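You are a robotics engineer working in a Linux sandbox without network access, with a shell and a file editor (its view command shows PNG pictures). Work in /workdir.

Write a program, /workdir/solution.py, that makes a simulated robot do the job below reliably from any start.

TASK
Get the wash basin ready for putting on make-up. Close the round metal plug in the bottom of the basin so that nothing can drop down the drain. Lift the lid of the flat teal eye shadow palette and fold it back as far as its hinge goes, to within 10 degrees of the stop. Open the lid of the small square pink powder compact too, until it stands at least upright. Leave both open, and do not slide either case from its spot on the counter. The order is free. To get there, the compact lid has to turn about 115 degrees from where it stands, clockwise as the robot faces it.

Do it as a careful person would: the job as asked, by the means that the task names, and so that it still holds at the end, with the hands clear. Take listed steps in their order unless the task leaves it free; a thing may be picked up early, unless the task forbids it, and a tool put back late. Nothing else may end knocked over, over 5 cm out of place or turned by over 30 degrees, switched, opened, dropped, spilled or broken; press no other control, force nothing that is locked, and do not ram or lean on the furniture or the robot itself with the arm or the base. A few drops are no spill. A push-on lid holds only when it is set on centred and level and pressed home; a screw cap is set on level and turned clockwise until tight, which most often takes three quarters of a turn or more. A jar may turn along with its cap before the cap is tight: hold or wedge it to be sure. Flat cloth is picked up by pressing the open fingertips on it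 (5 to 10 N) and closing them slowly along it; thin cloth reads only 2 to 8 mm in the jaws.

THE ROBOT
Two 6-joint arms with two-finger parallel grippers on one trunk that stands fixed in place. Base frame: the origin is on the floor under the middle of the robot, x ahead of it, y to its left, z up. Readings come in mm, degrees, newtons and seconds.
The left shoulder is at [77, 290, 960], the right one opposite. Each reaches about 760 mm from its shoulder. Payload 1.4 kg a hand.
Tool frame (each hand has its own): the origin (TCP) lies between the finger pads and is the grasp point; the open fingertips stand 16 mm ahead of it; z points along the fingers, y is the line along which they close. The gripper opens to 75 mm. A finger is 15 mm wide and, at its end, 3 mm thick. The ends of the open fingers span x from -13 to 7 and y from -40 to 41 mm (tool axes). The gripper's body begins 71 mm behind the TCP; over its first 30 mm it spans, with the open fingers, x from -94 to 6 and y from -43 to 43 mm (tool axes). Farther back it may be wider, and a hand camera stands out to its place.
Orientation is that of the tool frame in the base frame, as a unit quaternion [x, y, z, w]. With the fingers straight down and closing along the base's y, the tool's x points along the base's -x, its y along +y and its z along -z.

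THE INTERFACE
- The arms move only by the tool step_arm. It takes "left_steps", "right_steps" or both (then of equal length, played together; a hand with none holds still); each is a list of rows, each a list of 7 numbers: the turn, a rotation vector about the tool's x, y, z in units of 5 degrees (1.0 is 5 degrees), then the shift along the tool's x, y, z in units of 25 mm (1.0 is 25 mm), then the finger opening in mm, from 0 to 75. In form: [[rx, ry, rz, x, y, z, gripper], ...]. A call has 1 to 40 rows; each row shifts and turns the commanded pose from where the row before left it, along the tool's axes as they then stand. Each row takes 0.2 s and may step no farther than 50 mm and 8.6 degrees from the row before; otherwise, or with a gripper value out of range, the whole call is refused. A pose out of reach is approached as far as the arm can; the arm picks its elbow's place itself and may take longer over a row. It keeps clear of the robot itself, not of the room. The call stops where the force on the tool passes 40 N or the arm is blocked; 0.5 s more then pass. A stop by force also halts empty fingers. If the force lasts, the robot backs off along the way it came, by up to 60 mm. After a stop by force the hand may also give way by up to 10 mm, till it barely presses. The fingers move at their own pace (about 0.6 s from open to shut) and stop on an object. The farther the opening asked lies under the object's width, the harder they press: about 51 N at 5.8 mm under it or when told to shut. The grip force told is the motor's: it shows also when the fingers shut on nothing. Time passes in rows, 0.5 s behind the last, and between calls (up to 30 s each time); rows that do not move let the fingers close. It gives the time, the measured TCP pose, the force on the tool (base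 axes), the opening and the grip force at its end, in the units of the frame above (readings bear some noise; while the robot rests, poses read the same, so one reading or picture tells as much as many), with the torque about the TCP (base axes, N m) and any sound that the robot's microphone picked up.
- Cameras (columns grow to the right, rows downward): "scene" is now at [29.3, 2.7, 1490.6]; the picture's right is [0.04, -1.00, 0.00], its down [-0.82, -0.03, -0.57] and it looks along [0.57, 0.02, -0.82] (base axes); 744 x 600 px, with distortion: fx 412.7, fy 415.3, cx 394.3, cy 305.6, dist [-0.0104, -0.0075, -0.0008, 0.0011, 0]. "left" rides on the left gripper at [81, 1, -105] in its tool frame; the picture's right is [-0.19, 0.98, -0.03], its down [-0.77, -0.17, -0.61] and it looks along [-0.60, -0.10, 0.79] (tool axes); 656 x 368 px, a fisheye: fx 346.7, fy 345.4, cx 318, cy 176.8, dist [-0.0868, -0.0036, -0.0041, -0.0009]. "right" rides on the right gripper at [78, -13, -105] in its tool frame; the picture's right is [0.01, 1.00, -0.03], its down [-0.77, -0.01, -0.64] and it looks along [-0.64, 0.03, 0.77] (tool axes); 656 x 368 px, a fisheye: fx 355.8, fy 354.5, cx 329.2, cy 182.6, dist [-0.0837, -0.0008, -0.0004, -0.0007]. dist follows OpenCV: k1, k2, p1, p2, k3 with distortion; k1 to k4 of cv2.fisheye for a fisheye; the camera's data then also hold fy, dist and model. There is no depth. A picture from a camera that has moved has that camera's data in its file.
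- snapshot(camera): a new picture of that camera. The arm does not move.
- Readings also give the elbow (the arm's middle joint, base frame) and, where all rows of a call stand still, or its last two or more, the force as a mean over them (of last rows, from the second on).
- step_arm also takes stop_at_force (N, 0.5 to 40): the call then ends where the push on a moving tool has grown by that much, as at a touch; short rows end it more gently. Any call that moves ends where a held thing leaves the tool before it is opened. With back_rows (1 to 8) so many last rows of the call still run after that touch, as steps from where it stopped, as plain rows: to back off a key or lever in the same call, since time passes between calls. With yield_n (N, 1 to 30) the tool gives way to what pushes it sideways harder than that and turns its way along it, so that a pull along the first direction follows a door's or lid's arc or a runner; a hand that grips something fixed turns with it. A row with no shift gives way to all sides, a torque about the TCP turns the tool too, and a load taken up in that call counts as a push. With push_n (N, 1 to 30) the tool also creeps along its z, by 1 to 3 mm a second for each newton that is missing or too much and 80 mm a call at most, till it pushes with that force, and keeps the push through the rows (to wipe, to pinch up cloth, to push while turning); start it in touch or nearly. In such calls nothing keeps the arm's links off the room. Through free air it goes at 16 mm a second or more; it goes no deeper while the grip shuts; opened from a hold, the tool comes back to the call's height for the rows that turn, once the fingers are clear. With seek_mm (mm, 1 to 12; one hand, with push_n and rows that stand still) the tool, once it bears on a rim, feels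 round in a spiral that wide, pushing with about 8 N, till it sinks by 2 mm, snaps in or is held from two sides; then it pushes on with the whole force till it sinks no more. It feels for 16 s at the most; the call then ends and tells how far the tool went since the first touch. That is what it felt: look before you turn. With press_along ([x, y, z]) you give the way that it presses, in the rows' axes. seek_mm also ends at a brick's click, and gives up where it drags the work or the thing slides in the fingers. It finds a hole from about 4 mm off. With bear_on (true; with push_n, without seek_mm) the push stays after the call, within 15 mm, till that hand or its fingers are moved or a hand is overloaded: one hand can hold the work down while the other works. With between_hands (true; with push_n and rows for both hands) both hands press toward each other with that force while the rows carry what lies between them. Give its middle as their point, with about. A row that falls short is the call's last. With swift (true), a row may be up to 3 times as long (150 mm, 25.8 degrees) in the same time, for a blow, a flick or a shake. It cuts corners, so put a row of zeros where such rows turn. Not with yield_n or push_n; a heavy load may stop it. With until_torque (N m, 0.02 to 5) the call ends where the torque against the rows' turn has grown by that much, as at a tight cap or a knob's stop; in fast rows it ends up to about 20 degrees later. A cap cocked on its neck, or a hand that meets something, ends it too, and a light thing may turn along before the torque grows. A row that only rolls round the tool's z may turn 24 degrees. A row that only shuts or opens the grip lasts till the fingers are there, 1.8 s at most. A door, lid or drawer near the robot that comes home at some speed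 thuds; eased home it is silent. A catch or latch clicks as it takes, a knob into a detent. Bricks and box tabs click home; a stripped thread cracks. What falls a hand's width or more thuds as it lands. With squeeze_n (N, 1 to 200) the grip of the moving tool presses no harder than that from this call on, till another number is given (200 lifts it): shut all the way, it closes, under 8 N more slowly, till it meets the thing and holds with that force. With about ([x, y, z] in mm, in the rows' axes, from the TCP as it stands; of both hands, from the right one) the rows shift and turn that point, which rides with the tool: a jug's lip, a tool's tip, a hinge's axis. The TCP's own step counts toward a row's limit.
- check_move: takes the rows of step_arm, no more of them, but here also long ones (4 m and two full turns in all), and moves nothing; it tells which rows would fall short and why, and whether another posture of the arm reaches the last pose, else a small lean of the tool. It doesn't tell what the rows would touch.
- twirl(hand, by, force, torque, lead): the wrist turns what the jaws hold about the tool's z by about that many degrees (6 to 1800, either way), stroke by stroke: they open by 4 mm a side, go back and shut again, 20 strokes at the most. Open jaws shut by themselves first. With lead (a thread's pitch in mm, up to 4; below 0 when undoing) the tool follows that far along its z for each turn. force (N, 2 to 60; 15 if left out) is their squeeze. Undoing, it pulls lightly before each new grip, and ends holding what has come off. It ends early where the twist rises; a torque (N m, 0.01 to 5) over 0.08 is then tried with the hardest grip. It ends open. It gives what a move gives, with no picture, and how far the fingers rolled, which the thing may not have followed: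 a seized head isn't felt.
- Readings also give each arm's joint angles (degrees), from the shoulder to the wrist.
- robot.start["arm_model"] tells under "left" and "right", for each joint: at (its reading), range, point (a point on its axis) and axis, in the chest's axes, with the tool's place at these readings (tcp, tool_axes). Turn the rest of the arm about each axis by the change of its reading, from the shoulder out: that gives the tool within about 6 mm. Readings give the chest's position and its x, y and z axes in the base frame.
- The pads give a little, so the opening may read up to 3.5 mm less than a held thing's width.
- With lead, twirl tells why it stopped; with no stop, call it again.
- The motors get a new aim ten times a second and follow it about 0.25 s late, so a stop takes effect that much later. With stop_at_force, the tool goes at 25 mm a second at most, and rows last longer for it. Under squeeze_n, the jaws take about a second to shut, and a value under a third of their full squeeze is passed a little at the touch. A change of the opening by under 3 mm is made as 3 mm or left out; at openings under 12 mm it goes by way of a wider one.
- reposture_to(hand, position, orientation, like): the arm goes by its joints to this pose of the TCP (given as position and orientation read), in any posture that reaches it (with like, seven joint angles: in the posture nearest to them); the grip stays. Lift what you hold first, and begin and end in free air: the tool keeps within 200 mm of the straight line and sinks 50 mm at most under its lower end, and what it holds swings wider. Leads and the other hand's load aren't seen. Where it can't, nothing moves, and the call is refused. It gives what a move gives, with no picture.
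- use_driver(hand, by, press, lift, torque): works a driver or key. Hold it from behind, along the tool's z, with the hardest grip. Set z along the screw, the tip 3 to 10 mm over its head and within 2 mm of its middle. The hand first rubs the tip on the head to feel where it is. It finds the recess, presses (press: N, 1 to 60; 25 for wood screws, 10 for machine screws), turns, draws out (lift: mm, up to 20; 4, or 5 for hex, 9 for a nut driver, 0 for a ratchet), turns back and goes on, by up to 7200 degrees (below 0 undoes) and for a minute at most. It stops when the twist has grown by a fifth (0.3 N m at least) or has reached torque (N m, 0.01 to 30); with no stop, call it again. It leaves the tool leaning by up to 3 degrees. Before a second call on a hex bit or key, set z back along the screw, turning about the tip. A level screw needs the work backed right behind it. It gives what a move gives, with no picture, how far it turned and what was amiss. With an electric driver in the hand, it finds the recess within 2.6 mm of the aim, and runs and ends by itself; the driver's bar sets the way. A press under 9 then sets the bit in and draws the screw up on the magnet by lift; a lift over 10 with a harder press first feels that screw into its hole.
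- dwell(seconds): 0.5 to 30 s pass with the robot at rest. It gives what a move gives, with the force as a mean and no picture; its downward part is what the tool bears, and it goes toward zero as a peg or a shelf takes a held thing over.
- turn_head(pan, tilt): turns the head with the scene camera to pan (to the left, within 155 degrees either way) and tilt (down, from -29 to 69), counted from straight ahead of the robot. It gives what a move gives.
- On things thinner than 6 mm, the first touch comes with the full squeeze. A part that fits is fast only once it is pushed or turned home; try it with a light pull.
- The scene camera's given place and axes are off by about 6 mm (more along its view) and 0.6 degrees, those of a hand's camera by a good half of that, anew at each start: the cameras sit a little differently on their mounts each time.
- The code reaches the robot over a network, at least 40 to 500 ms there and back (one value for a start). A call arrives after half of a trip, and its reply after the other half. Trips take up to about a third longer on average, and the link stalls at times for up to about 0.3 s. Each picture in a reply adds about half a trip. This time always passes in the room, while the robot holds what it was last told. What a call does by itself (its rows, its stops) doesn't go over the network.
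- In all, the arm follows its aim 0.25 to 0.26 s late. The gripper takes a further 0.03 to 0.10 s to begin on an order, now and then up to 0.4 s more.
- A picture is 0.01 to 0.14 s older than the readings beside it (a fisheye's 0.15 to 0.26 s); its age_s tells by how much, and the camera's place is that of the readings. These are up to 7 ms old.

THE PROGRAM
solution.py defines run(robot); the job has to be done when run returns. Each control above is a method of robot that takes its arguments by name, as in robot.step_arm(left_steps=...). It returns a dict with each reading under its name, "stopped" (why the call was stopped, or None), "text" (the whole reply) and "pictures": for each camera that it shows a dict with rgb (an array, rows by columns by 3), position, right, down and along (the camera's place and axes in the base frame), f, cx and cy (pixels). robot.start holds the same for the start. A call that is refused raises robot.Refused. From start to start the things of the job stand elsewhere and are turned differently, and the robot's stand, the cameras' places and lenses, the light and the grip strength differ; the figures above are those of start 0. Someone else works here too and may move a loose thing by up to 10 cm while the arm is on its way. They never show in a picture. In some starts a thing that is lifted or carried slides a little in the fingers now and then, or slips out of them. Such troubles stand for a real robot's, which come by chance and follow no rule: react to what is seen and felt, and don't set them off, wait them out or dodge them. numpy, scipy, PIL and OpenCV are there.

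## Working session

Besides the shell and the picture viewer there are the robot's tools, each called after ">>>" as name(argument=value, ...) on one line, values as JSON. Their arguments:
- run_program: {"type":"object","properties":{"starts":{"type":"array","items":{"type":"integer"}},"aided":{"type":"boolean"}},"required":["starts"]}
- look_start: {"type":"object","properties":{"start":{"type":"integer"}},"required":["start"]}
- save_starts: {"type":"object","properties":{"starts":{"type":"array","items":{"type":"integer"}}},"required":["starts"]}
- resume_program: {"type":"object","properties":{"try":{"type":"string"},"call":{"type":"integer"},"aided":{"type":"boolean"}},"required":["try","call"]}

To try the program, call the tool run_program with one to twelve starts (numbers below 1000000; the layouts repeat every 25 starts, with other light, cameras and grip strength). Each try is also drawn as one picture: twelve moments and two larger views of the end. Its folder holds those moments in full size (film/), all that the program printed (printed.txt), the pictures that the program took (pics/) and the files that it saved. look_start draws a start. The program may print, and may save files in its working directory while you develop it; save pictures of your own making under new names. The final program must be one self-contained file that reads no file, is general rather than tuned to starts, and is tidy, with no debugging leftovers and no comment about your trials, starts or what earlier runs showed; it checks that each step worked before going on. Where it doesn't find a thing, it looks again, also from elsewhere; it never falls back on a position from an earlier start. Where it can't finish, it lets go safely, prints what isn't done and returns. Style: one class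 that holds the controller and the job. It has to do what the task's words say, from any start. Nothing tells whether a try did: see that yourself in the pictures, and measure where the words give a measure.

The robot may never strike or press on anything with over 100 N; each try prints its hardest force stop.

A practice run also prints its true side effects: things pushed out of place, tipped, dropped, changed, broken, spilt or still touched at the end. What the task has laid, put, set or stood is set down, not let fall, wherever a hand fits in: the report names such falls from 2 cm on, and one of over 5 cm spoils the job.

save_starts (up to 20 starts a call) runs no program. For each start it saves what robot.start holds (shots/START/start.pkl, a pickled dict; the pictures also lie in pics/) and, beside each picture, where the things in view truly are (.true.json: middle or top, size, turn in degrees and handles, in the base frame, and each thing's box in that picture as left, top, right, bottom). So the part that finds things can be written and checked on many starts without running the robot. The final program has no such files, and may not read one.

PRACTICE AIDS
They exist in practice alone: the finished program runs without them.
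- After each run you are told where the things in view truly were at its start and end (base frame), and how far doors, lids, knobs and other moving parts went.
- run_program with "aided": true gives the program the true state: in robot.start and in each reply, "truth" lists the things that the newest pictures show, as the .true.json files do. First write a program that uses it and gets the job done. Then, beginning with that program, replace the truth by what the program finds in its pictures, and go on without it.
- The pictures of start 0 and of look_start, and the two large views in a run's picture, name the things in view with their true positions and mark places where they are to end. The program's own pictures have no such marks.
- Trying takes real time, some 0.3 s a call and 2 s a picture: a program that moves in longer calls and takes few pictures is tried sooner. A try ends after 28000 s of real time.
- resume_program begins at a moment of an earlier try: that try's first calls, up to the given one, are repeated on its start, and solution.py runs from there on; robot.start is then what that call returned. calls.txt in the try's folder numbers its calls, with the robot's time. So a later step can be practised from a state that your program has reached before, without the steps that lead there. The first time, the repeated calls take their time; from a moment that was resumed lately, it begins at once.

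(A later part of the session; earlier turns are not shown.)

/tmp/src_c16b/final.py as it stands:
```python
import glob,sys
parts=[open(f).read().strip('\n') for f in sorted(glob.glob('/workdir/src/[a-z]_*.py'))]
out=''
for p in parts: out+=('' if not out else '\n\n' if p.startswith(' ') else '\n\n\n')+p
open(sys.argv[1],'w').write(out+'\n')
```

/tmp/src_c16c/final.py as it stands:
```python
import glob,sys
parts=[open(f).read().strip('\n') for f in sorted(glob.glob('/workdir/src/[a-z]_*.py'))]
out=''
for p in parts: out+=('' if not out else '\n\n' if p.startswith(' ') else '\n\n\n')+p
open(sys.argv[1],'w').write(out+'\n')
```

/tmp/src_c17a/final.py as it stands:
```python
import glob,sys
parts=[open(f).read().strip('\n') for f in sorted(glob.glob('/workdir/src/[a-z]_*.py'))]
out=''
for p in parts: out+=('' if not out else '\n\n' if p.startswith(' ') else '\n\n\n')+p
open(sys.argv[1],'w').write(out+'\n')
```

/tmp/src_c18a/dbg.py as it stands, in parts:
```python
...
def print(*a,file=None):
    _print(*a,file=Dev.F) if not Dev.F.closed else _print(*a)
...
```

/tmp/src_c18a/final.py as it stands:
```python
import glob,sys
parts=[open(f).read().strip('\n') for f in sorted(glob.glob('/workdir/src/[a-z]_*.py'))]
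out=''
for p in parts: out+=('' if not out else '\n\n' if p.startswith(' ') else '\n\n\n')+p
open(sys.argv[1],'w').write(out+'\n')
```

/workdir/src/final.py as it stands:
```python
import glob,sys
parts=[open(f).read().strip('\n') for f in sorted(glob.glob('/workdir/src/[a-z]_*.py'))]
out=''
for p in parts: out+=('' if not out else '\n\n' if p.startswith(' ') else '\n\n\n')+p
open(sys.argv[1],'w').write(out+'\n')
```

>>> run_program(starts=[321,322,323,324,325,326,327,328,329,330,331,332])

```text
start 321: the program ran to its end; ended at 528 s after 313 calls; force stops 0; side effects: none; picture: runs/116_start321/film.png
truly, at the start (base frame, mm): basin stopper middle [555.0, 357.0, 699.0], slid to 14.0 (shut 0.0, open 14.0); compact lid middle [491.0, 619.0, 813.0], turned to -0.0 degrees (shut 0.0, open 115.0); compact lid middle [351.0, 160.0, 811.0], turned to -0.0 degrees (shut 0.0, open 115.0); powder compact middle [350.0, 160.0, 802.0], turned 10.0 degrees; tip-out tray middle [358.0, 416.0, 663.0], turned to -0.0 degrees (shut 0.0, open 40.0); eye shadow palette middle [491.0, 618.0, 804.0], turned 122.0 degrees; soap pump middle [660.0, 174.0, 971.0], slid to -0.0 (shut 0.0, open 12.0); soap bottle middle [659.0, 166.0, 874.0], turned -125.0 degrees; cold basin tap middle [700.0, 260.0, 845.0], turned to 0.0 degrees (shut 0.0, open 120.0); hot basin tap middle [710.0, 369.0, 845.0], turned to 0.0 degrees (shut 0.0, open 120.0); small rubber duck middle [700.0, 189.0, 1057.0], turned -126.0 degrees; drain lift rod middle [722.0, 313.0, 868.0], slid to -0.0 (shut 0.0, open 20.0); fan switch middle [370.0, 707.0, 1192.0], turned to -0.0 degrees (shut 0.0, open 50.0); bathroom light switch middle [318.0, 712.0, 1201.0], turned to 50.0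 degrees (shut 0.0, open 50.0); bath soap box middle [704.0, 122.0, 1053.0], turned -96.0 degrees; toothbrush middle [734.0, 222.0, 1128.0], turned -6.0 degrees
truly, at the end (base frame, mm): basin stopper middle [555.0, 357.0, 685.0], slid to 0.0 (shut 0.0, open 14.0); compact lid middle [443.0, 593.0, 840.0], turned to 114.1 degrees (shut 0.0, open 115.0); compact lid middle [347.0, 206.0, 832.0], turned to 114.6 degrees (shut 0.0, open 115.0)
truly, parts that move: basin stopper slides from 0 (shut) to 14 (open) mm: 14 at the start, 0 to 14 on the way, 0 at the end; compact lid turns from 0 (shut) to 115 (open) degrees: -0 at the start, -0 to -0 on the way, -0 at the end; compact lid turns from 0 (shut) to 115 (open) degrees: -0 at the start, -0 to -0 on the way, 0 at the end; tip-out tray turns from 0 (shut) to 40 (open) degrees: -0 at the start, -0 to -0 on the way, -0 at the end; soap pump slides from 0 (shut) to 12 (open) mm: -0 at the start, -0 to -0 on the way, -0 at the end; cold basin tap turns from 0 (shut) to 120 (open) degrees: 0 at the start, 0 to 0 on the way, 0 at the end; hot basin tap turns from 0 (shut) to 120 (open) degrees: 0 at the start, 0 to 0 on the way, 0 at the end; drain lift rod slides from 0 (shut) to 20 (open) mm: -0 at the start, -0 to 20 on the way, 20 at the end

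start 322: the program ran to its end; ended at 490 s after 305 calls; force stops 0; side effects: none; picture: runs/116_start322/film.png
truly, at the start (base frame, mm): basin stopper middle [503.0, 380.0, 700.0], slid to 14.0 (shut 0.0, open 14.0); compact lid middle [483.0, 661.0, 813.0], turned to -0.0 degrees (shut 0.0, open 115.0); compact lid middle [385.0, 144.0, 813.0], turned to -0.0 degrees (shut 0.0, open 115.0); body lotion pump middle [582.0, -389.0, 943.0], slid to -0.0 (shut 0.0, open 12.0); body lotion bottle middle [587.0, -384.0, 838.0], turned -104.0 degrees; flush lever middle [476.0, -220.0, 684.0], turned to -0.0 degrees (shut 0.0, open 32.0); tank lid middle [584.0, -401.0, 737.0], turned 178.0 degrees; framed picture middle [662.0, -396.0, 919.0], turned -92.0 degrees; powder compact middle [386.0, 143.0, 803.0], turned -124.0 degrees; sprayer trigger middle [562.0, -131.0, 684.0], turned to -0.0 degrees (shut 0.0, open 9.0); bidet sprayer middle [597.0, -122.0, 664.0], turned 178.0 degrees; tip-out tray middle [303.0, 427.0, 664.0], turned to -0.0 degrees (shut 0.0, open 40.0); soap pump middle [628.0, 188.0, 971.0], slid to -0.0 (shut 0.0, open 12.0); small rubber duck middle [657.0, 221.0, 1057.0], turned -122.0 degrees; cold basin tap middle [653.0, 291.0, 846.0], turned to 0.0 degrees (shut 0.0, open 120.0); soap bottle middle [634.0, 185.0, 874.0], turned -58.0 degrees
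truly, at the end (base frame, mm): basin stopper middle [503.0, 380.0, 686.0], slid to -0.0 (shut 0.0, open 14.0); compact lid middle [496.0, 607.0, 841.0], turned to 115.0 degrees (shut 0.0, open 115.0); compact lid middle [423.0, 114.0, 834.0], turned to 114.9 degrees (shut 0.0, open 115.0); toothbrush middle [690.0, 256.0, 1129.0], turned -2.0 degrees; small rubber duck middle [657.0, 221.0, 1057.0], turned -122.0 degrees; bath soap box middle [666.0, 154.0, 1054.0], turned -92.0 degrees
truly, parts that move: basin stopper slides from 0 (shut) to 14 (open) mm: 14 at the start, -0 to 14 on the way, -0 at the end; compact lid turns from 0 (shut) to 115 (open) degrees: -0 at the start, -0 to -0 on the way, -0 at the end; compact lid turns from 0 (shut) to 115 (open) degrees: -0 at the start, -0 to -0 on the way, -0 at the end; body lotion pump slides from 0 (shut) to 12 (open) mm: -0 at the start, -0 to -0 on the way, -0 at the end; flush lever turns from 0 (shut) to 32 (open) degrees: -0 at the start, -0 to -0 on the way, -0 at the end; sprayer trigger turns from 0 (shut) to 9 (open) degrees: -0 at the start, -0 to -0 on the way, -0 at the end; tip-out tray turns from 0 (shut) to 40 (open) degrees: -0 at the start, -0 to -0 on the way, -0 at the end; soap pump slides from 0 (shut) to 12 (open) mm: -0 at the start, -0 to -0 on the way, -0 at the end

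start 323: the program ran to its end; ended at 575 s after 357 calls; force stops 0; side effects: palette was pushed out of place; picture: runs/116_start323/film.png
truly, at the start (base frame, mm): basin stopper middle [700.0, 42.0, 709.0], slid to 14.0 (shut 0.0, open 14.0); compact lid middle [638.0, 289.0, 824.0], turned to -0.0 degrees (shut 0.0, open 115.0); compact lid middle [705.0, -204.0, 821.0], turned to -0.0 degrees (shut 0.0, open 115.0); bathroom light switch middle [456.0, 392.0, 1211.0], turned to 50.0 degrees (shut 0.0, open 50.0); fan switch middle [508.0, 388.0, 1201.0], turned to -0.0 degrees (shut 0.0, open 50.0); tip-out tray middle [501.0, 97.0, 673.0], turned to -0.0 degrees (shut 0.0, open 40.0)
truly, at the end (base frame, mm): basin stopper middle [700.0, 42.0, 695.0], slid to 0.0 (shut 0.0, open 14.0); compact lid middle [686.0, 126.0, 724.0], turned to -0.0 degrees (shut 0.0, open 115.0); compact lid middle [719.0, -165.0, 843.0], turned to 112.4 degrees (shut 0.0, open 115.0); bathroom light switch middle [456.0, 392.0, 1211.0], turned to 50.0 degrees (shut 0.0, open 50.0); fan switch middle [508.0, 388.0, 1201.0], turned to -0.0 degrees (shut 0.0, open 50.0)
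truly, parts that move: basin stopper slides from 0 (shut) to 14 (open) mm: 14 at the start, -0 to 14 on the way, 0 at the end; compact lid turns from 0 (shut) to 115 (open) degrees: -0 at the start, -0 to -0 on the way, -0 at the end; compact lid turns from 0 (shut) to 115 (open) degrees: -0 at the start, -0 to -0 on the way, -0 at the end; bathroom light switch turns from 0 (shut) to 50 (open) degrees: 50 at the start, 50 to 50 on the way, 50 at the end; fan switch turns from 0 (shut) to 50 (open) degrees: -0 at the start, -0 to -0 on the way, -0 at the end; tip-out tray turns from 0 (shut) to 40 (open) degrees: -0 at the start, -0 to -0 on the way, -0 at the end; compact lid turns from 0 (shut) to 115 (open) degrees: -0 at the start, -0 to -0 on the way, -0 at the end; hot basin tap turns from 0 (shut) to 120 (open) degrees: 0 at the start, 0 to 0 on the way, 0 at the end
Not done: opening the palette, as the palette is too wide for the jaws.
Trying again: putting the shut palette straight, as the palette is nowhere to be seen.
Trying again: putting the shut palette straight, as the palette is nowhere to be seen.
Not done: putting the shut palette straight, as the palette is nowhere to be seen.

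start 324: the program ran to its end; ended at 522 s after 328 calls; force stops 0; side effects: none; picture: runs/116_start324/film.png
truly, at the start (base frame, mm): basin stopper middle [623.0, -31.0, 706.0], slid to 14.0 (shut 0.0, open 14.0); compact lid middle [371.0, -82.0, 819.0], turned to -0.0 degrees (shut 0.0, open 115.0); powder compact middle [371.0, -82.0, 809.0], turned 7.0 degrees; soap pump middle [565.0, -241.0, 978.0], slid to -0.0 (shut 0.0, open 12.0); soap bottle middle [563.0, -248.0, 880.0], turned -134.0 degrees; bath soap box middle [617.0, -310.0, 1060.0], turned -129.0 degrees; small rubber duck middle [650.0, -251.0, 1064.0], turned -159.0 degrees; cold basin tap middle [689.0, -192.0, 852.0], turned to 0.0 degrees (shut 0.0, open 120.0); toothbrush middle [697.0, -243.0, 1135.0], turned -39.0 degrees; tip-out tray middle [490.0, 127.0, 670.0], turned to -0.0 degrees (shut 0.0, open 40.0)
truly, at the end (base frame, mm): basin stopper middle [623.0, -31.0, 692.0], slid to -0.0 (shut 0.0, open 14.0); compact lid middle [722.0, 173.0, 848.0], turned to 114.9 degrees (shut 0.0, open 115.0); compact lid middle [365.0, -31.0, 841.0], turned to 115.0 degrees (shut 0.0, open 115.0); bathroom light switch middle [620.0, 396.0, 1208.0], turned to 50.0 degrees (shut 0.0, open 50.0); fan switch middle [661.0, 363.0, 1199.0], turned to -0.0 degrees (shut 0.0, open 50.0); toothbrush middle [697.0, -243.0, 1135.0], turned -39.0 degrees; bath soap box middle [617.0, -310.0, 1060.0], turned -129.0 degrees; small rubber duck middle [650.0, -251.0, 1064.0], turned -159.0 degrees; soap pump middle [565.0, -241.0, 978.0], slid to -0.0 (shut 0.0, open 12.0)
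truly, parts that move: basin stopper slides from 0 (shut) to 14 (open) mm: 14 at the start, -0 to 14 on the way, -0 at the end; compact lid turns from 0 (shut) to 115 (open) degrees: -0 at the start, -0 to -0 on the way, -0 at the end; soap pump slides from 0 (shut) to 12 (open) mm: -0 at the start, -0 to -0 on the way, -0 at the end; cold basin tap turns from 0 (shut) to 120 (open) degrees: 0 at the start, 0 to 0 on the way, 0 at the end; tip-out tray turns from 0 (shut) to 40 (open) degrees: -0 at the start, -0 to -0 on the way, -0 at the end; bathroom light switch turns from 0 (shut) to 50 (open) degrees: 50 at the start, 50 to 50 on the way, 50 at the end; fan switch turns from 0 (shut) to 50 (open) degrees: -0 at the start, -0 to -0 on the way, -0 at the end; compact lid turns from 0 (shut) to 115 (open) degrees: -0 at the start, -0 to -0 on the way, -0 at the end

start 325: the program ran to its end; ended at 941 s after 573 calls; force stops 0; side effects: none; picture: runs/116_start325/film.png
truly, at the start (base frame, mm): basin stopper middle [588.0, -122.0, 700.0], slid to 14.0 (shut 0.0, open 14.0); compact lid middle [731.0, 101.0, 814.0], turned to -0.0 degrees (shut 0.0, open 115.0); compact lid middle [321.0, -78.0, 814.0], turned to -0.0 degrees (shut 0.0, open 115.0); powder compact middle [321.0, -77.0, 803.0], turned 6.0 degrees; soap pump middle [504.0, -322.0, 972.0], slid to -0.0 (shut 0.0, open 12.0); soap bottle middle [500.0, -328.0, 875.0], turned -155.0 degrees; bath soap box middle [526.0, -393.0, 1054.0], turned -141.0 degrees; small rubber duck middle [571.0, -343.0, 1058.0], turned -171.0 degrees; toothbrush middle [619.0, -344.0, 1129.0], turned -51.0 degrees; cold basin tap middle [621.0, -293.0, 846.0], turned to 0.0 degrees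 (shut 0.0, open 120.0); tip-out tray middle [490.0, 59.0, 664.0], turned to -0.0 degrees (shut 0.0, open 40.0); drain lift rod middle [674.0, -271.0, 869.0], slid to -0.0 (shut 0.0, open 20.0)
truly, at the end (base frame, mm): basin stopper middle [588.0, -122.0, 686.0], slid to -0.0 (shut 0.0, open 14.0); compact lid middle [743.0, 55.0, 842.0], turned to 114.9 degrees (shut 0.0, open 115.0); compact lid middle [315.0, -32.0, 836.0], turned to 114.4 degrees (shut 0.0, open 115.0); toothbrush middle [619.0, -344.0, 1129.0], turned -51.0 degrees; bathroom light switch middle [672.0, 297.0, 1202.0], turned to 50.0 degrees (shut 0.0, open 50.0); small rubber duck middle [571.0, -343.0, 1058.0], turned -171.0 degrees; bath soap box middle [526.0, -393.0, 1054.0], turned -141.0 degrees; fan switch middle [705.0, 257.0, 1193.0], turned to -0.0 degrees (shut 0.0, open 50.0); right mirror door middle [490.0, -367.0, 1728.0], slid to 0.0 (shut 0.0, open 225.0); soap pump middle [504.0, -322.0, 972.0], slid to -0.0 (shut 0.0, open 12.0)
truly, parts that move: basin stopper slides from 0 (shut) to 14 (open) mm: 14 at the start, -0 to 14 on the way, -0 at the end; compact lid turns from 0 (shut) to 115 (open) degrees: -0 at the start, -0 to -0 on the way, -0 at the end; compact lid turns from 0 (shut) to 115 (open) degrees: -0 at the start, -0 to -0 on the way, -0 at the end; soap pump slides from 0 (shut) to 12 (open) mm: -0 at the start, -0 to -0 on the way, -0 at the end; cold basin tap turns from 0 (shut) to 120 (open) degrees: 0 at the start, 0 to 0 on the way, 0 at the end; tip-out tray turns from 0 (shut) to 40 (open) degrees: -0 at the start, -0 to -0 on the way, -0 at the end; drain lift rod slides from 0 (shut) to 20 (open) mm: -0 at the start, -0 to 20 on the way, 20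 at the end; bathroom light switch turns from 0 (shut) to 50 (open) degrees: 50 at the start, 50 to 50 on the way, 50 at the end
Trying again, as the right hand has missed the palette.
Trying again, as the right hand has missed the palette.
Trying again, as the right hand has missed the palette.
Trying again, as the right hand has missed the palette.
Trying again, as the right hand has missed the palette.
Trying again, as the right hand has missed the palette.
Trying again, as the right hand has missed the palette.
Trying again, as the right hand has missed the palette.

start 326: the program ran to its end; ended at 480 s after 297 calls; force stops 0; side effects: none; picture: runs/116_start326/film.png
truly, at the start (base frame, mm): basin stopper middle [518.0, 348.0, 702.0], slid to 14.0 (shut 0.0, open 14.0); compact lid middle [343.0, 608.0, 815.0], turned to -0.0 degrees (shut 0.0, open 115.0); compact lid middle [339.0, 135.0, 815.0], turned to -0.0 degrees (shut 0.0, open 115.0); flush lever middle [486.0, -252.0, 686.0], turned to -0.0 degrees (shut 0.0, open 32.0); body lotion pump middle [591.0, -422.0, 945.0], slid to -0.0 (shut 0.0, open 12.0); body lotion bottle middle [596.0, -417.0, 840.0], turned -105.0 degrees; tank lid middle [592.0, -434.0, 739.0], turned 177.0 degrees; powder compact middle [339.0, 135.0, 805.0], turned -154.0 degrees; sprayer trigger middle [573.0, -163.0, 686.0], turned to -0.0 degrees (shut 0.0, open 9.0); framed picture middle [670.0, -429.0, 921.0], turned -93.0 degrees; bidet sprayer middle [608.0, -155.0, 666.0], turned 177.0 degrees; eye shadow palette middle [343.0, 608.0, 805.0], turned 125.0 degrees; tip-out tray middle [318.0, 396.0, 666.0], turned to -0.0 degrees (shut 0.0, open 40.0); soap pump middle [608.0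, 135.0, 974.0], slid to -0.0 (shut 0.0, open 12.0); soap bottle middle [603.0, 129.0, 877.0], turned -161.0 degrees; fan switch middle [315.0, 688.0, 1195.0], turned to -0.0 degrees (shut 0.0, open 50.0)
truly, at the end (base frame, mm): basin stopper middle [518.0, 348.0, 688.0], slid to 0.0 (shut 0.0, open 14.0); compact lid middle [300.0, 579.0, 843.0], turned to 114.8 degrees (shut 0.0, open 115.0); compact lid middle [356.0, 93.0, 836.0], turned to 115.0 degrees (shut 0.0, open 115.0); toothbrush middle [704.0, 222.0, 1131.0], turned -3.0 degrees; small rubber duck middle [671.0, 187.0, 1060.0], turned -123.0 degrees
truly, parts that move: basin stopper slides from 0 (shut) to 14 (open) mm: 14 at the start, 0 to 14 on the way, 0 at the end; compact lid turns from 0 (shut) to 115 (open) degrees: -0 at the start, -0 to -0 on the way, -0 at the end; compact lid turns from 0 (shut) to 115 (open) degrees: -0 at the start, -0 to -0 on the way, -0 at the end; flush lever turns from 0 (shut) to 32 (open) degrees: -0 at the start, -0 to -0 on the way, -0 at the end; body lotion pump slides from 0 (shut) to 12 (open) mm: -0 at the start, -0 to -0 on the way, -0 at the end; sprayer trigger turns from 0 (shut) to 9 (open) degrees: -0 at the start, -0 to -0 on the way, -0 at the end; tip-out tray turns from 0 (shut) to 40 (open) degrees: -0 at the start, -0 to -0 on the way, -0 at the end; soap pump slides from 0 (shut) to 12 (open) mm: -0 at the start, -0 to -0 on the way, -0 at the end

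start 327: the program ran to its end; ended at 568 s after 334 calls; force stops 0; side effects: none; picture: runs/116_start327/film.png
truly, at the start (base frame, mm): basin stopper middle [694.0, 193.0, 711.0], slid to 14.0 (shut 0.0, open 14.0); compact lid middle [591.0, 437.0, 824.0], turned to -0.0 degrees (shut 0.0, open 115.0); compact lid middle [527.0, -69.0, 824.0], turned to -0.0 degrees (shut 0.0, open 115.0); powder compact middle [527.0, -69.0, 814.0], turned 74.0 degrees; bathroom light switch middle [392.0, 496.0, 1213.0], turned to 50.0 degrees (shut 0.0, open 50.0); fan switch middle [444.0, 501.0, 1204.0], turned to -0.0 degrees (shut 0.0, open 50.0); tip-out tray middle [489.0, 213.0, 675.0], turned to -0.0 degrees (shut 0.0, open 40.0)
truly, at the end (base frame, mm): basin stopper middle [694.0, 193.0, 697.0], slid to -0.0 (shut 0.0, open 14.0); compact lid middle [634.0, 416.0, 852.0], turned to 115.0 degrees (shut 0.0, open 115.0); compact lid middle [484.0, -54.0, 845.0], turned to 114.9 degrees (shut 0.0, open 115.0); bathroom light switch middle [392.0, 496.0, 1213.0], turned to 50.0 degrees (shut 0.0, open 50.0); fan switch middle [444.0, 501.0, 1204.0], turned to -0.0 degrees (shut 0.0, open 50.0)
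truly, parts that move: basin stopper slides from 0 (shut) to 14 (open) mm: 14 at the start, -0 to 14 on the way, -0 at the end; compact lid turns from 0 (shut) to 115 (open) degrees: -0 at the start, -0 to -0 on the way, -0 at the end; compact lid turns from 0 (shut) to 115 (open) degrees: -0 at the start, -0 to -0 on the way, -0 at the end; bathroom light switch turns from 0 (shut) to 50 (open) degrees: 50 at the start, 50 to 50 on the way, 50 at the end; fan switch turns from 0 (shut) to 50 (open) degrees: -0 at the start, -0 to -0 on the way, -0 at the end; tip-out tray turns from 0 (shut) to 40 (open) degrees: -0 at the start, -0 to -0 on the way, -0 at the end; compact lid turns from 0 (shut) to 115 (open) degrees: -0 at the start, -0 to -0 on the way, -0 at the end; hot basin tap turns from 0 (shut) to 120 (open) degrees: 0 at the start, 0 to 0 on the way, 0 at the end

start 328: the program ran to its end; ended at 832 s after 430 calls; force stops 0; side effects: none; picture: runs/116_start328/film.png
truly, at the start (base frame, mm): basin stopper middle [691.0, -33.0, 695.0], slid to 14.0 (shut 0.0, open 14.0); compact lid middle [635.0, 243.0, 810.0], turned to -0.0 degrees (shut 0.0, open 115.0); compact lid middle [493.0, -217.0, 809.0], turned to -0.0 degrees (shut 0.0, open 115.0); bathroom light switch middle [436.0, 309.0, 1198.0], turned to 50.0 degrees (shut 0.0, open 50.0); fan switch middle [488.0, 307.0, 1188.0], turned to -0.0 degrees (shut 0.0, open 50.0); powder compact middle [494.0, -217.0, 799.0], turned -104.0 degrees; eye shadow palette middle [636.0, 243.0, 800.0], turned -82.0 degrees; tip-out tray middle [491.0, 15.0, 660.0], turned to -0.0 degrees (shut 0.0, open 40.0)
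truly, at the end (base frame, mm): basin stopper middle [691.0, -33.0, 681.0], slid to 0.0 (shut 0.0, open 14.0); compact lid middle [687.0, 243.0, 837.0], turned to 115.0 degrees (shut 0.0, open 115.0); compact lid middle [530.0, -227.0, 834.0], turned to 102.2 degrees (shut 0.0, open 115.0); bathroom light switch middle [436.0, 309.0, 1198.0], turned to 50.0 degrees (shut 0.0, open 50.0); fan switch middle [488.0, 307.0, 1188.0], turned to -0.0 degrees (shut 0.0, open 50.0)
truly, parts that move: basin stopper slides from 0 (shut) to 14 (open) mm: 14 at the start, -0 to 14 on the way, 0 at the end; compact lid turns from 0 (shut) to 115 (open) degrees: -0 at the start, -0 to -0 on the way, -0 at the end; compact lid turns from 0 (shut) to 115 (open) degrees: -0 at the start, -0 to -0 on the way, -0 at the end; bathroom light switch turns from 0 (shut) to 50 (open) degrees: 50 at the start, 50 to 50 on the way, 50 at the end; fan switch turns from 0 (shut) to 50 (open) degrees: -0 at the start, -0 to -0 on the way, -0 at the end; tip-out tray turns from 0 (shut) to 40 (open) degrees: -0 at the start, -0 to -0 on the way, -0 at the end; hot basin tap turns from 0 (shut) to 120 (open) degrees: 0 at the start, 0 to 0 on the way, 0 at the end; cold basin tap turns from 0 (shut) to 120 (open) degrees: 0 at the start, 0 to 0 on the way, 0 at the end

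start 329: the program ran to its end; ended at 561 s after 341 calls; force stops 0; side effects: none; picture: runs/116_start329/film.png
truly, at the start (base frame, mm): basin stopper middle [586.0, -1.0, 710.0], slid to 14.0 (shut 0.0, open 14.0); compact lid middle [631.0, 307.0, 824.0], turned to -0.0 degrees (shut 0.0, open 115.0); compact lid middle [320.0, -63.0, 822.0], turned to -0.0 degrees (shut 0.0, open 115.0); body lotion pump middle [171.0, -654.0, 954.0], slid to -0.0 (shut 0.0, open 12.0); framed picture middle [230.0, -708.0, 930.0], turned -130.0 degrees; body lotion bottle middle [179.0, -653.0, 849.0], turned -142.0 degrees; powder compact middle [320.0, -62.0, 813.0], turned -5.0 degrees; sprayer trigger middle [316.0, -438.0, 695.0], turned to -0.0 degrees (shut 0.0, open 9.0); bidet sprayer middle [349.0, -453.0, 674.0], turned 140.0 degrees; flush lever middle [193.0, -456.0, 695.0], turned to -0.0 degrees (shut 0.0, open 32.0); bath soap box middle [573.0, -279.0, 1065.0], turned -130.0 degrees; soap pump middle [527.0, -197.0, 982.0], slid to -0.0 (shut 0.0, open 12.0); soap bottle middle [524.0, -204.0, 885.0], turned -150.0 degrees; tip-out tray middle [458.0, 160.0, 675.0], turned to -0.0 degrees (shut 0.0, open 40.0); tank lid middle [166.0, -664.0, 748.0], turned 140.0 degrees; small rubber duck middle [609.0, -221.0, 1068.0], turned -160.0 degrees
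truly, at the end (base frame, mm): basin stopper middle [586.0, -1.0, 696.0], slid to 0.0 (shut 0.0, open 14.0); compact lid middle [605.0, 257.0, 853.0], turned to 114.9 degrees (shut 0.0, open 115.0); compact lid middle [323.0, -23.0, 842.0], turned to 114.8 degrees (shut 0.0, open 115.0); bathroom light switch middle [594.0, 426.0, 1212.0], turned to 50.0 degrees (shut 0.0, open 50.0); fan switch middle [634.0, 392.0, 1203.0], turned to -0.0 degrees (shut 0.0, open 50.0); toothbrush middle [656.0, -214.0, 1140.0], turned -40.0 degrees; bath soap box middle [573.0, -279.0, 1065.0], turned -130.0 degrees; small rubber duck middle [609.0, -221.0, 1068.0], turned -160.0 degrees; right mirror door middle [533.0, -259.0, 1738.0], slid to 0.0 (shut 0.0, open 225.0); soap pump middle [527.0, -197.0, 982.0], slid to -0.0 (shut 0.0, open 12.0)
truly, parts that move: basin stopper slides from 0 (shut) to 14 (open) mm: 14 at the start, -0 to 14 on the way, 0 at the end; compact lid turns from 0 (shut) to 115 (open) degrees: -0 at the start, -0 to -0 on the way, -0 at the end; compact lid turns from 0 (shut) to 115 (open) degrees: -0 at the start, -0 to -0 on the way, -0 at the end; body lotion pump slides from 0 (shut) to 12 (open) mm: -0 at the start, -0 to -0 on the way, -0 at the end; sprayer trigger turns from 0 (shut) to 9 (open) degrees: -0 at the start, -0 to -0 on the way, -0 at the end; flush lever turns from 0 (shut) to 32 (open) degrees: -0 at the start, -0 to -0 on the way, -0 at the end; soap pump slides from 0 (shut) to 12 (open) mm: -0 at the start, -0 to -0 on the way, -0 at the end; tip-out tray turns from 0 (shut) to 40 (open) degrees: -0 at the start, -0 to -0 on the way, -0 at the end

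start 330: the program ran to its end; ended at 733 s after 360 calls; force stops 0; side effects: none; picture: runs/116_start330/film.png
truly, at the start (base frame, mm): basin stopper middle [613.0, -42.0, 701.0], slid to 14.0 (shut 0.0, open 14.0); compact lid middle [751.0, 192.0, 816.0], turned to -0.0 degrees (shut 0.0, open 115.0); compact lid middle [317.0, -75.0, 814.0], turned to -0.0 degrees (shut 0.0, open 115.0); powder compact middle [318.0, -75.0, 805.0], turned -54.0 degrees; soap pump middle [585.0, -295.0, 973.0], slid to -0.0 (shut 0.0, open 12.0); soap bottle middle [580.0, -300.0, 876.0], turned -169.0 degrees; bath soap box middle [588.0, -319.0, 1056.0], turned -133.0 degrees; small rubber duck middle [626.0, -263.0, 1059.0], turned -163.0 degrees; tip-out tray middle [492.0, 125.0, 666.0], turned to -0.0 degrees (shut 0.0, open 40.0); cold basin tap middle [669.0, -207.0, 847.0], turned to 0.0 degrees (shut 0.0, open 120.0); toothbrush middle [673.0, -258.0, 1131.0], turned -43.0 degrees; bathroom light switch middle [640.0, 385.0, 1204.0], turned to 50.0 degrees (shut 0.0, open 50.0); fan switch middle [678.0, 349.0, 1194.0], turned to -0.0 degrees (shut 0.0, open 50.0); drain lift rod middle [718.0, -178.0, 870.0], slid to -0.0 (shut 0.0, open 20.0)
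truly, at the end (base frame, mm): basin stopper middle [613.0, -42.0, 687.0], slid to 0.0 (shut 0.0, open 14.0); compact lid middle [806.0, 168.0, 843.0], turned to 114.3 degrees (shut 0.0, open 115.0); compact lid middle [353.0, -48.0, 836.0], turned to 114.9 degrees (shut 0.0, open 115.0); bathroom light switch middle [640.0, 385.0, 1204.0], turned to 50.0 degrees (shut 0.0, open 50.0); toothbrush middle [673.0, -258.0, 1131.0], turned -43.0 degrees; fan switch middle [678.0, 349.0, 1194.0], turned to -0.0 degrees (shut 0.0, open 50.0); bath soap box middle [588.0, -319.0, 1056.0], turned -133.0 degrees; small rubber duck middle [626.0, -263.0, 1059.0], turned -163.0 degrees; right mirror door middle [549.0, -297.0, 1729.0], slid to 0.0 (shut 0.0, open 225.0)
truly, parts that move: basin stopper slides from 0 (shut) to 14 (open) mm: 14 at the start, -0 to 14 on the way, 0 at the end; compact lid turns from 0 (shut) to 115 (open) degrees: -0 at the start, -0 to -0 on the way, -0 at the end; compact lid turns from 0 (shut) to 115 (open) degrees: -0 at the start, -0 to -0 on the way, -0 at the end; soap pump slides from 0 (shut) to 12 (open) mm: -0 at the start, -0 to -0 on the way, -0 at the end; tip-out tray turns from 0 (shut) to 40 (open) degrees: -0 at the start, -0 to -0 on the way, -0 at the end; cold basin tap turns from 0 (shut) to 120 (open) degrees: 0 at the start, 0 to 0 on the way, 0 at the end; bathroom light switch turns from 0 (shut) to 50 (open) degrees: 50 at the start, 50 to 50 on the way, 50 at the end; fan switch turns from 0 (shut) to 50 (open) degrees: -0 at the start, -0 to -0 on the way, -0 at the end

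start 331: the program ran to its end; ended at 493 s after 304 calls; force stops 0; side effects: none; picture: runs/116_start331/film.png
truly, at the start (base frame, mm): basin stopper middle [532.0, 342.0, 703.0], slid to 14.0 (shut 0.0, open 14.0); compact lid middle [513.0, 607.0, 817.0], turned to -0.0 degrees (shut 0.0, open 115.0); compact lid middle [438.0, 104.0, 816.0], turned to -0.0 degrees (shut 0.0, open 115.0); flush lever middle [496.0, -258.0, 687.0], turned to -0.0 degrees (shut 0.0, open 32.0); body lotion bottle middle [604.0, -423.0, 844.0], turned -105.0 degrees; body lotion pump middle [598.0, -429.0, 949.0], slid to -0.0 (shut 0.0, open 12.0); tank lid middle [600.0, -440.0, 741.0], turned 177.0 degrees; sprayer trigger middle [583.0, -170.0, 687.0], turned to -0.0 degrees (shut 0.0, open 9.0); powder compact middle [438.0, 104.0, 806.0], turned 75.0 degrees; framed picture middle [678.0, -436.0, 924.0], turned -93.0 degrees; bidet sprayer middle [618.0, -161.0, 667.0], turned 177.0 degrees; tip-out tray middle [333.0, 392.0, 667.0], turned to -0.0 degrees (shut 0.0, open 40.0); soap pump middle [605.0, 150.0, 974.0], slid to -0.0 (shut 0.0, open 12.0); soap bottle middle [606.0, 143.0, 877.0], turned -113.0 degrees; eye shadow palette middle [513.0, 606.0, 807.0], turned 173.0 degrees; cold basin tap middle [681.0, 251.0, 849.0], turned to 0.0 degrees (shut 0.0, open 120.0)
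truly, at the end (base frame, mm): basin stopper middle [532.0, 342.0, 689.0], slid to 0.0 (shut 0.0, open 14.0); compact lid middle [514.0, 558.0, 846.0], turned to 115.0 degrees (shut 0.0, open 115.0); compact lid middle [402.0, 113.0, 839.0], turned to 114.9 degrees (shut 0.0, open 115.0); toothbrush middle [717.0, 215.0, 1132.0], turned -3.0 degrees; small rubber duck middle [684.0, 180.0, 1060.0], turned -123.0 degrees
truly, parts that move: basin stopper slides from 0 (shut) to 14 (open) mm: 14 at the start, -0 to 14 on the way, 0 at the end; compact lid turns from 0 (shut) to 115 (open) degrees: -0 at the start, -0 to -0 on the way, -0 at the end; compact lid turns from 0 (shut) to 115 (open) degrees: -0 at the start, -0 to -0 on the way, -0 at the end; flush lever turns from 0 (shut) to 32 (open) degrees: -0 at the start, -0 to -0 on the way, -0 at the end; body lotion pump slides from 0 (shut) to 12 (open) mm: -0 at the start, -0 to -0 on the way, -0 at the end; sprayer trigger turns from 0 (shut) to 9 (open) degrees: -0 at the start, -0 to -0 on the way, -0 at the end; tip-out tray turns from 0 (shut) to 40 (open) degrees: -0 at the start, -0 to -0 on the way, -0 at the end; soap pump slides from 0 (shut) to 12 (open) mm: -0 at the start, -0 to -0 on the way, -0 at the end

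start 332: the program ran to its end; ended at 775 s after 449 calls; force stops 0; side effects: none; picture: runs/116_start332/film.png
truly, at the start (base frame, mm): basin stopper middle [560.0, -61.0, 693.0], slid to 14.0 (shut 0.0, open 14.0); compact lid middle [650.0, 217.0, 804.0], turned to -0.0 degrees (shut 0.0, open 115.0); compact lid middle [348.0, -160.0, 806.0], turned to -0.0 degrees (shut 0.0, open 115.0); soap pump middle [432.0, -236.0, 964.0], slid to -0.0 (shut 0.0, open 12.0); powder compact middle [348.0, -159.0, 796.0], turned 37.0 degrees; soap bottle middle [426.0, -241.0, 867.0], turned -171.0 degrees; small rubber duck middle [541.0, -282.0, 1050.0], turned -171.0 degrees; bath soap box middle [496.0, -332.0, 1047.0], turned -141.0 degrees; cold basin tap middle [591.0, -232.0, 839.0], turned to 0.0 degrees (shut 0.0, open 120.0); tip-out tray middle [464.0, 121.0, 657.0], turned to -0.0 degrees (shut 0.0, open 40.0); toothbrush middle [589.0, -283.0, 1122.0], turned -51.0 degrees; drain lift rod middle [645.0, -211.0, 861.0], slid to -0.0 (shut 0.0, open 20.0); hot basin tap middle [677.0, -163.0, 839.0], turned to 0.0 degrees (shut 0.0, open 120.0); eye shadow palette middle [650.0, 217.0, 795.0], turned -169.0 degrees
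truly, at the end (base frame, mm): basin stopper middle [560.0, -61.0, 679.0], slid to -0.0 (shut 0.0, open 14.0); compact lid middle [659.0, 163.0, 830.0], turned to 115.0 degrees (shut 0.0, open 115.0); compact lid middle [318.0, -124.0, 826.0], turned to 115.0 degrees (shut 0.0, open 115.0); toothbrush middle [589.0, -283.0, 1122.0], turned -51.0 degrees; bath soap box middle [496.0, -332.0, 1047.0], turned -141.0 degrees; bathroom light switch middle [647.0, 357.0, 1195.0], turned to 50.0 degrees (shut 0.0, open 50.0); small rubber duck middle [541.0, -282.0, 1050.0], turned -171.0 degrees; fan switch middle [680.0, 316.0, 1185.0], turned to -0.0 degrees (shut 0.0, open 50.0); right mirror door middle [460.0, -305.0, 1720.0], slid to 0.0 (shut 0.0, open 225.0); soap pump middle [432.0, -236.0, 964.0], slid to -0.0 (shut 0.0, open 12.0)
truly, parts that move: basin stopper slides from 0 (shut) to 14 (open) mm: 14 at the start, -0 to 14 on the way, -0 at the end; compact lid turns from 0 (shut) to 115 (open) degrees: -0 at the start, -0 to -0 on the way, 0 at the end; compact lid turns from 0 (shut) to 115 (open) degrees: -0 at the start, -0 to -0 on the way, -0 at the end; soap pump slides from 0 (shut) to 12 (open) mm: -0 at the start, -0 to -0 on the way, -0 at the end; cold basin tap turns from 0 (shut) to 120 (open) degrees: 0 at the start, 0 to 0 on the way, 0 at the end; tip-out tray turns from 0 (shut) to 40 (open) degrees: -0 at the start, -0 to -0 on the way, -0 at the end; drain lift rod slides from 0 (shut) to 20 (open) mm: -0 at the start, -0 to 20 on the way, 20 at the end; hot basin tap turns from 0 (shut) to 120 (open) degrees: 0 at the start, 0 to 0 on the way, 0 at the end
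Trying again, as the right hand has missed the palette.
Trying again, as the palette has slipped from a hand.
Trying again, as the right hand has missed the palette.
```

```bash
cd /workdir; python src/final.py /tmp/now.py; cmp /tmp/now.py solution.py && echo "solution.py is the final build"; cp solution.py /tmp/solution_run116.py; ls runs/116_start323 runs/116_start323/film; ls runs/116_start323/pics | wc -l
cat > /tmp/t8.py <<'E'
import numpy as np
# lid middles at start and end; an open lid's middle lies a fixed level distance behind the shut one
D={321:((491,619,443,593,114.1,122),(351,160,347,206,114.6,10)),322:((483,661,496,607,115,None),(385,144,423,114,114.9,-124)),
324:(None,(371,-82,365,-31,115,7)),325:((731,101,743,55,114.9,None),(321,-78,315,-32,114.4,6)),326:((343,608,300,579,114.8,125),(339,135,356,93,115,-154)),
327:((591,437,634,416,115,None),(527,-69,484,-54,114.9,74)),328:((635,243,687,243,115,-82),(493,-217,530,-227,102.2,-104)),329:((631,307,605,257,114.9,None),(320,-63,323,-23,114.8,-5)),
330:((751,192,806,168,114.3,None),(317,-75,353,-48,114.9,-54)),331:((513,607,514,558,115,173),(438,104,402,113,114.9,75)),332:((650,217,659,163,115,-169),(348,-160,318,-124,115,37))}
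for s,pair in D.items():
    out=[]
    for half,d in zip((35,27.5),pair):
        if d is None: out.append('start not in view');continue
        a=np.radians(d[4]);back=(half+1)*(1-np.cos(a))+4*np.sin(a);m=np.array(d[2:4])-d[:2]
        if d[5] is None: out.append('lid moved %.0f (expected %.0f)'%(np.linalg.norm(m),back));continue
        y=np.radians(d[5]+90);out.append('off %.0f mm'%np.linalg.norm(m-back*np.array([np.cos(y),np.sin(y)])))
    print(s,'palette',out[0],'| compact',out[1])
E
python /tmp/t8.py
```

```text
solution.py is the final build
runs/116_start323:
calls.txt
film
film.png
pics
printed.txt
solution.py

runs/116_start323/film:
00_0s.png
01_33s.png
02_69s.png
03_111s.png
04_185s.png
05_257s.png
06_358s.png
07_494s.png
08_534s.png
09_546s.png
10_561s.png
11_575s.png
228
321 palette off 3 mm | compact off 5 mm
322 palette lid moved 56 (expected 55) | compact off 6 mm
324 palette start not in view | compact off 7 mm
325 palette lid moved 48 (expected 55) | compact off 3 mm
326 palette off 3 mm | compact off 3 mm
327 palette lid moved 48 (expected 55) | compact off 3 mm
328 palette off 8 mm | compact off 1 mm
329 palette lid moved 56 (expected 55) | compact off 4 mm
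330 palette lid moved 60 (expected 54) | compact off 1 mm
331 palette off 9 mm | compact off 7 mm
332 palette off 1 mm | compact off 3 mm
```

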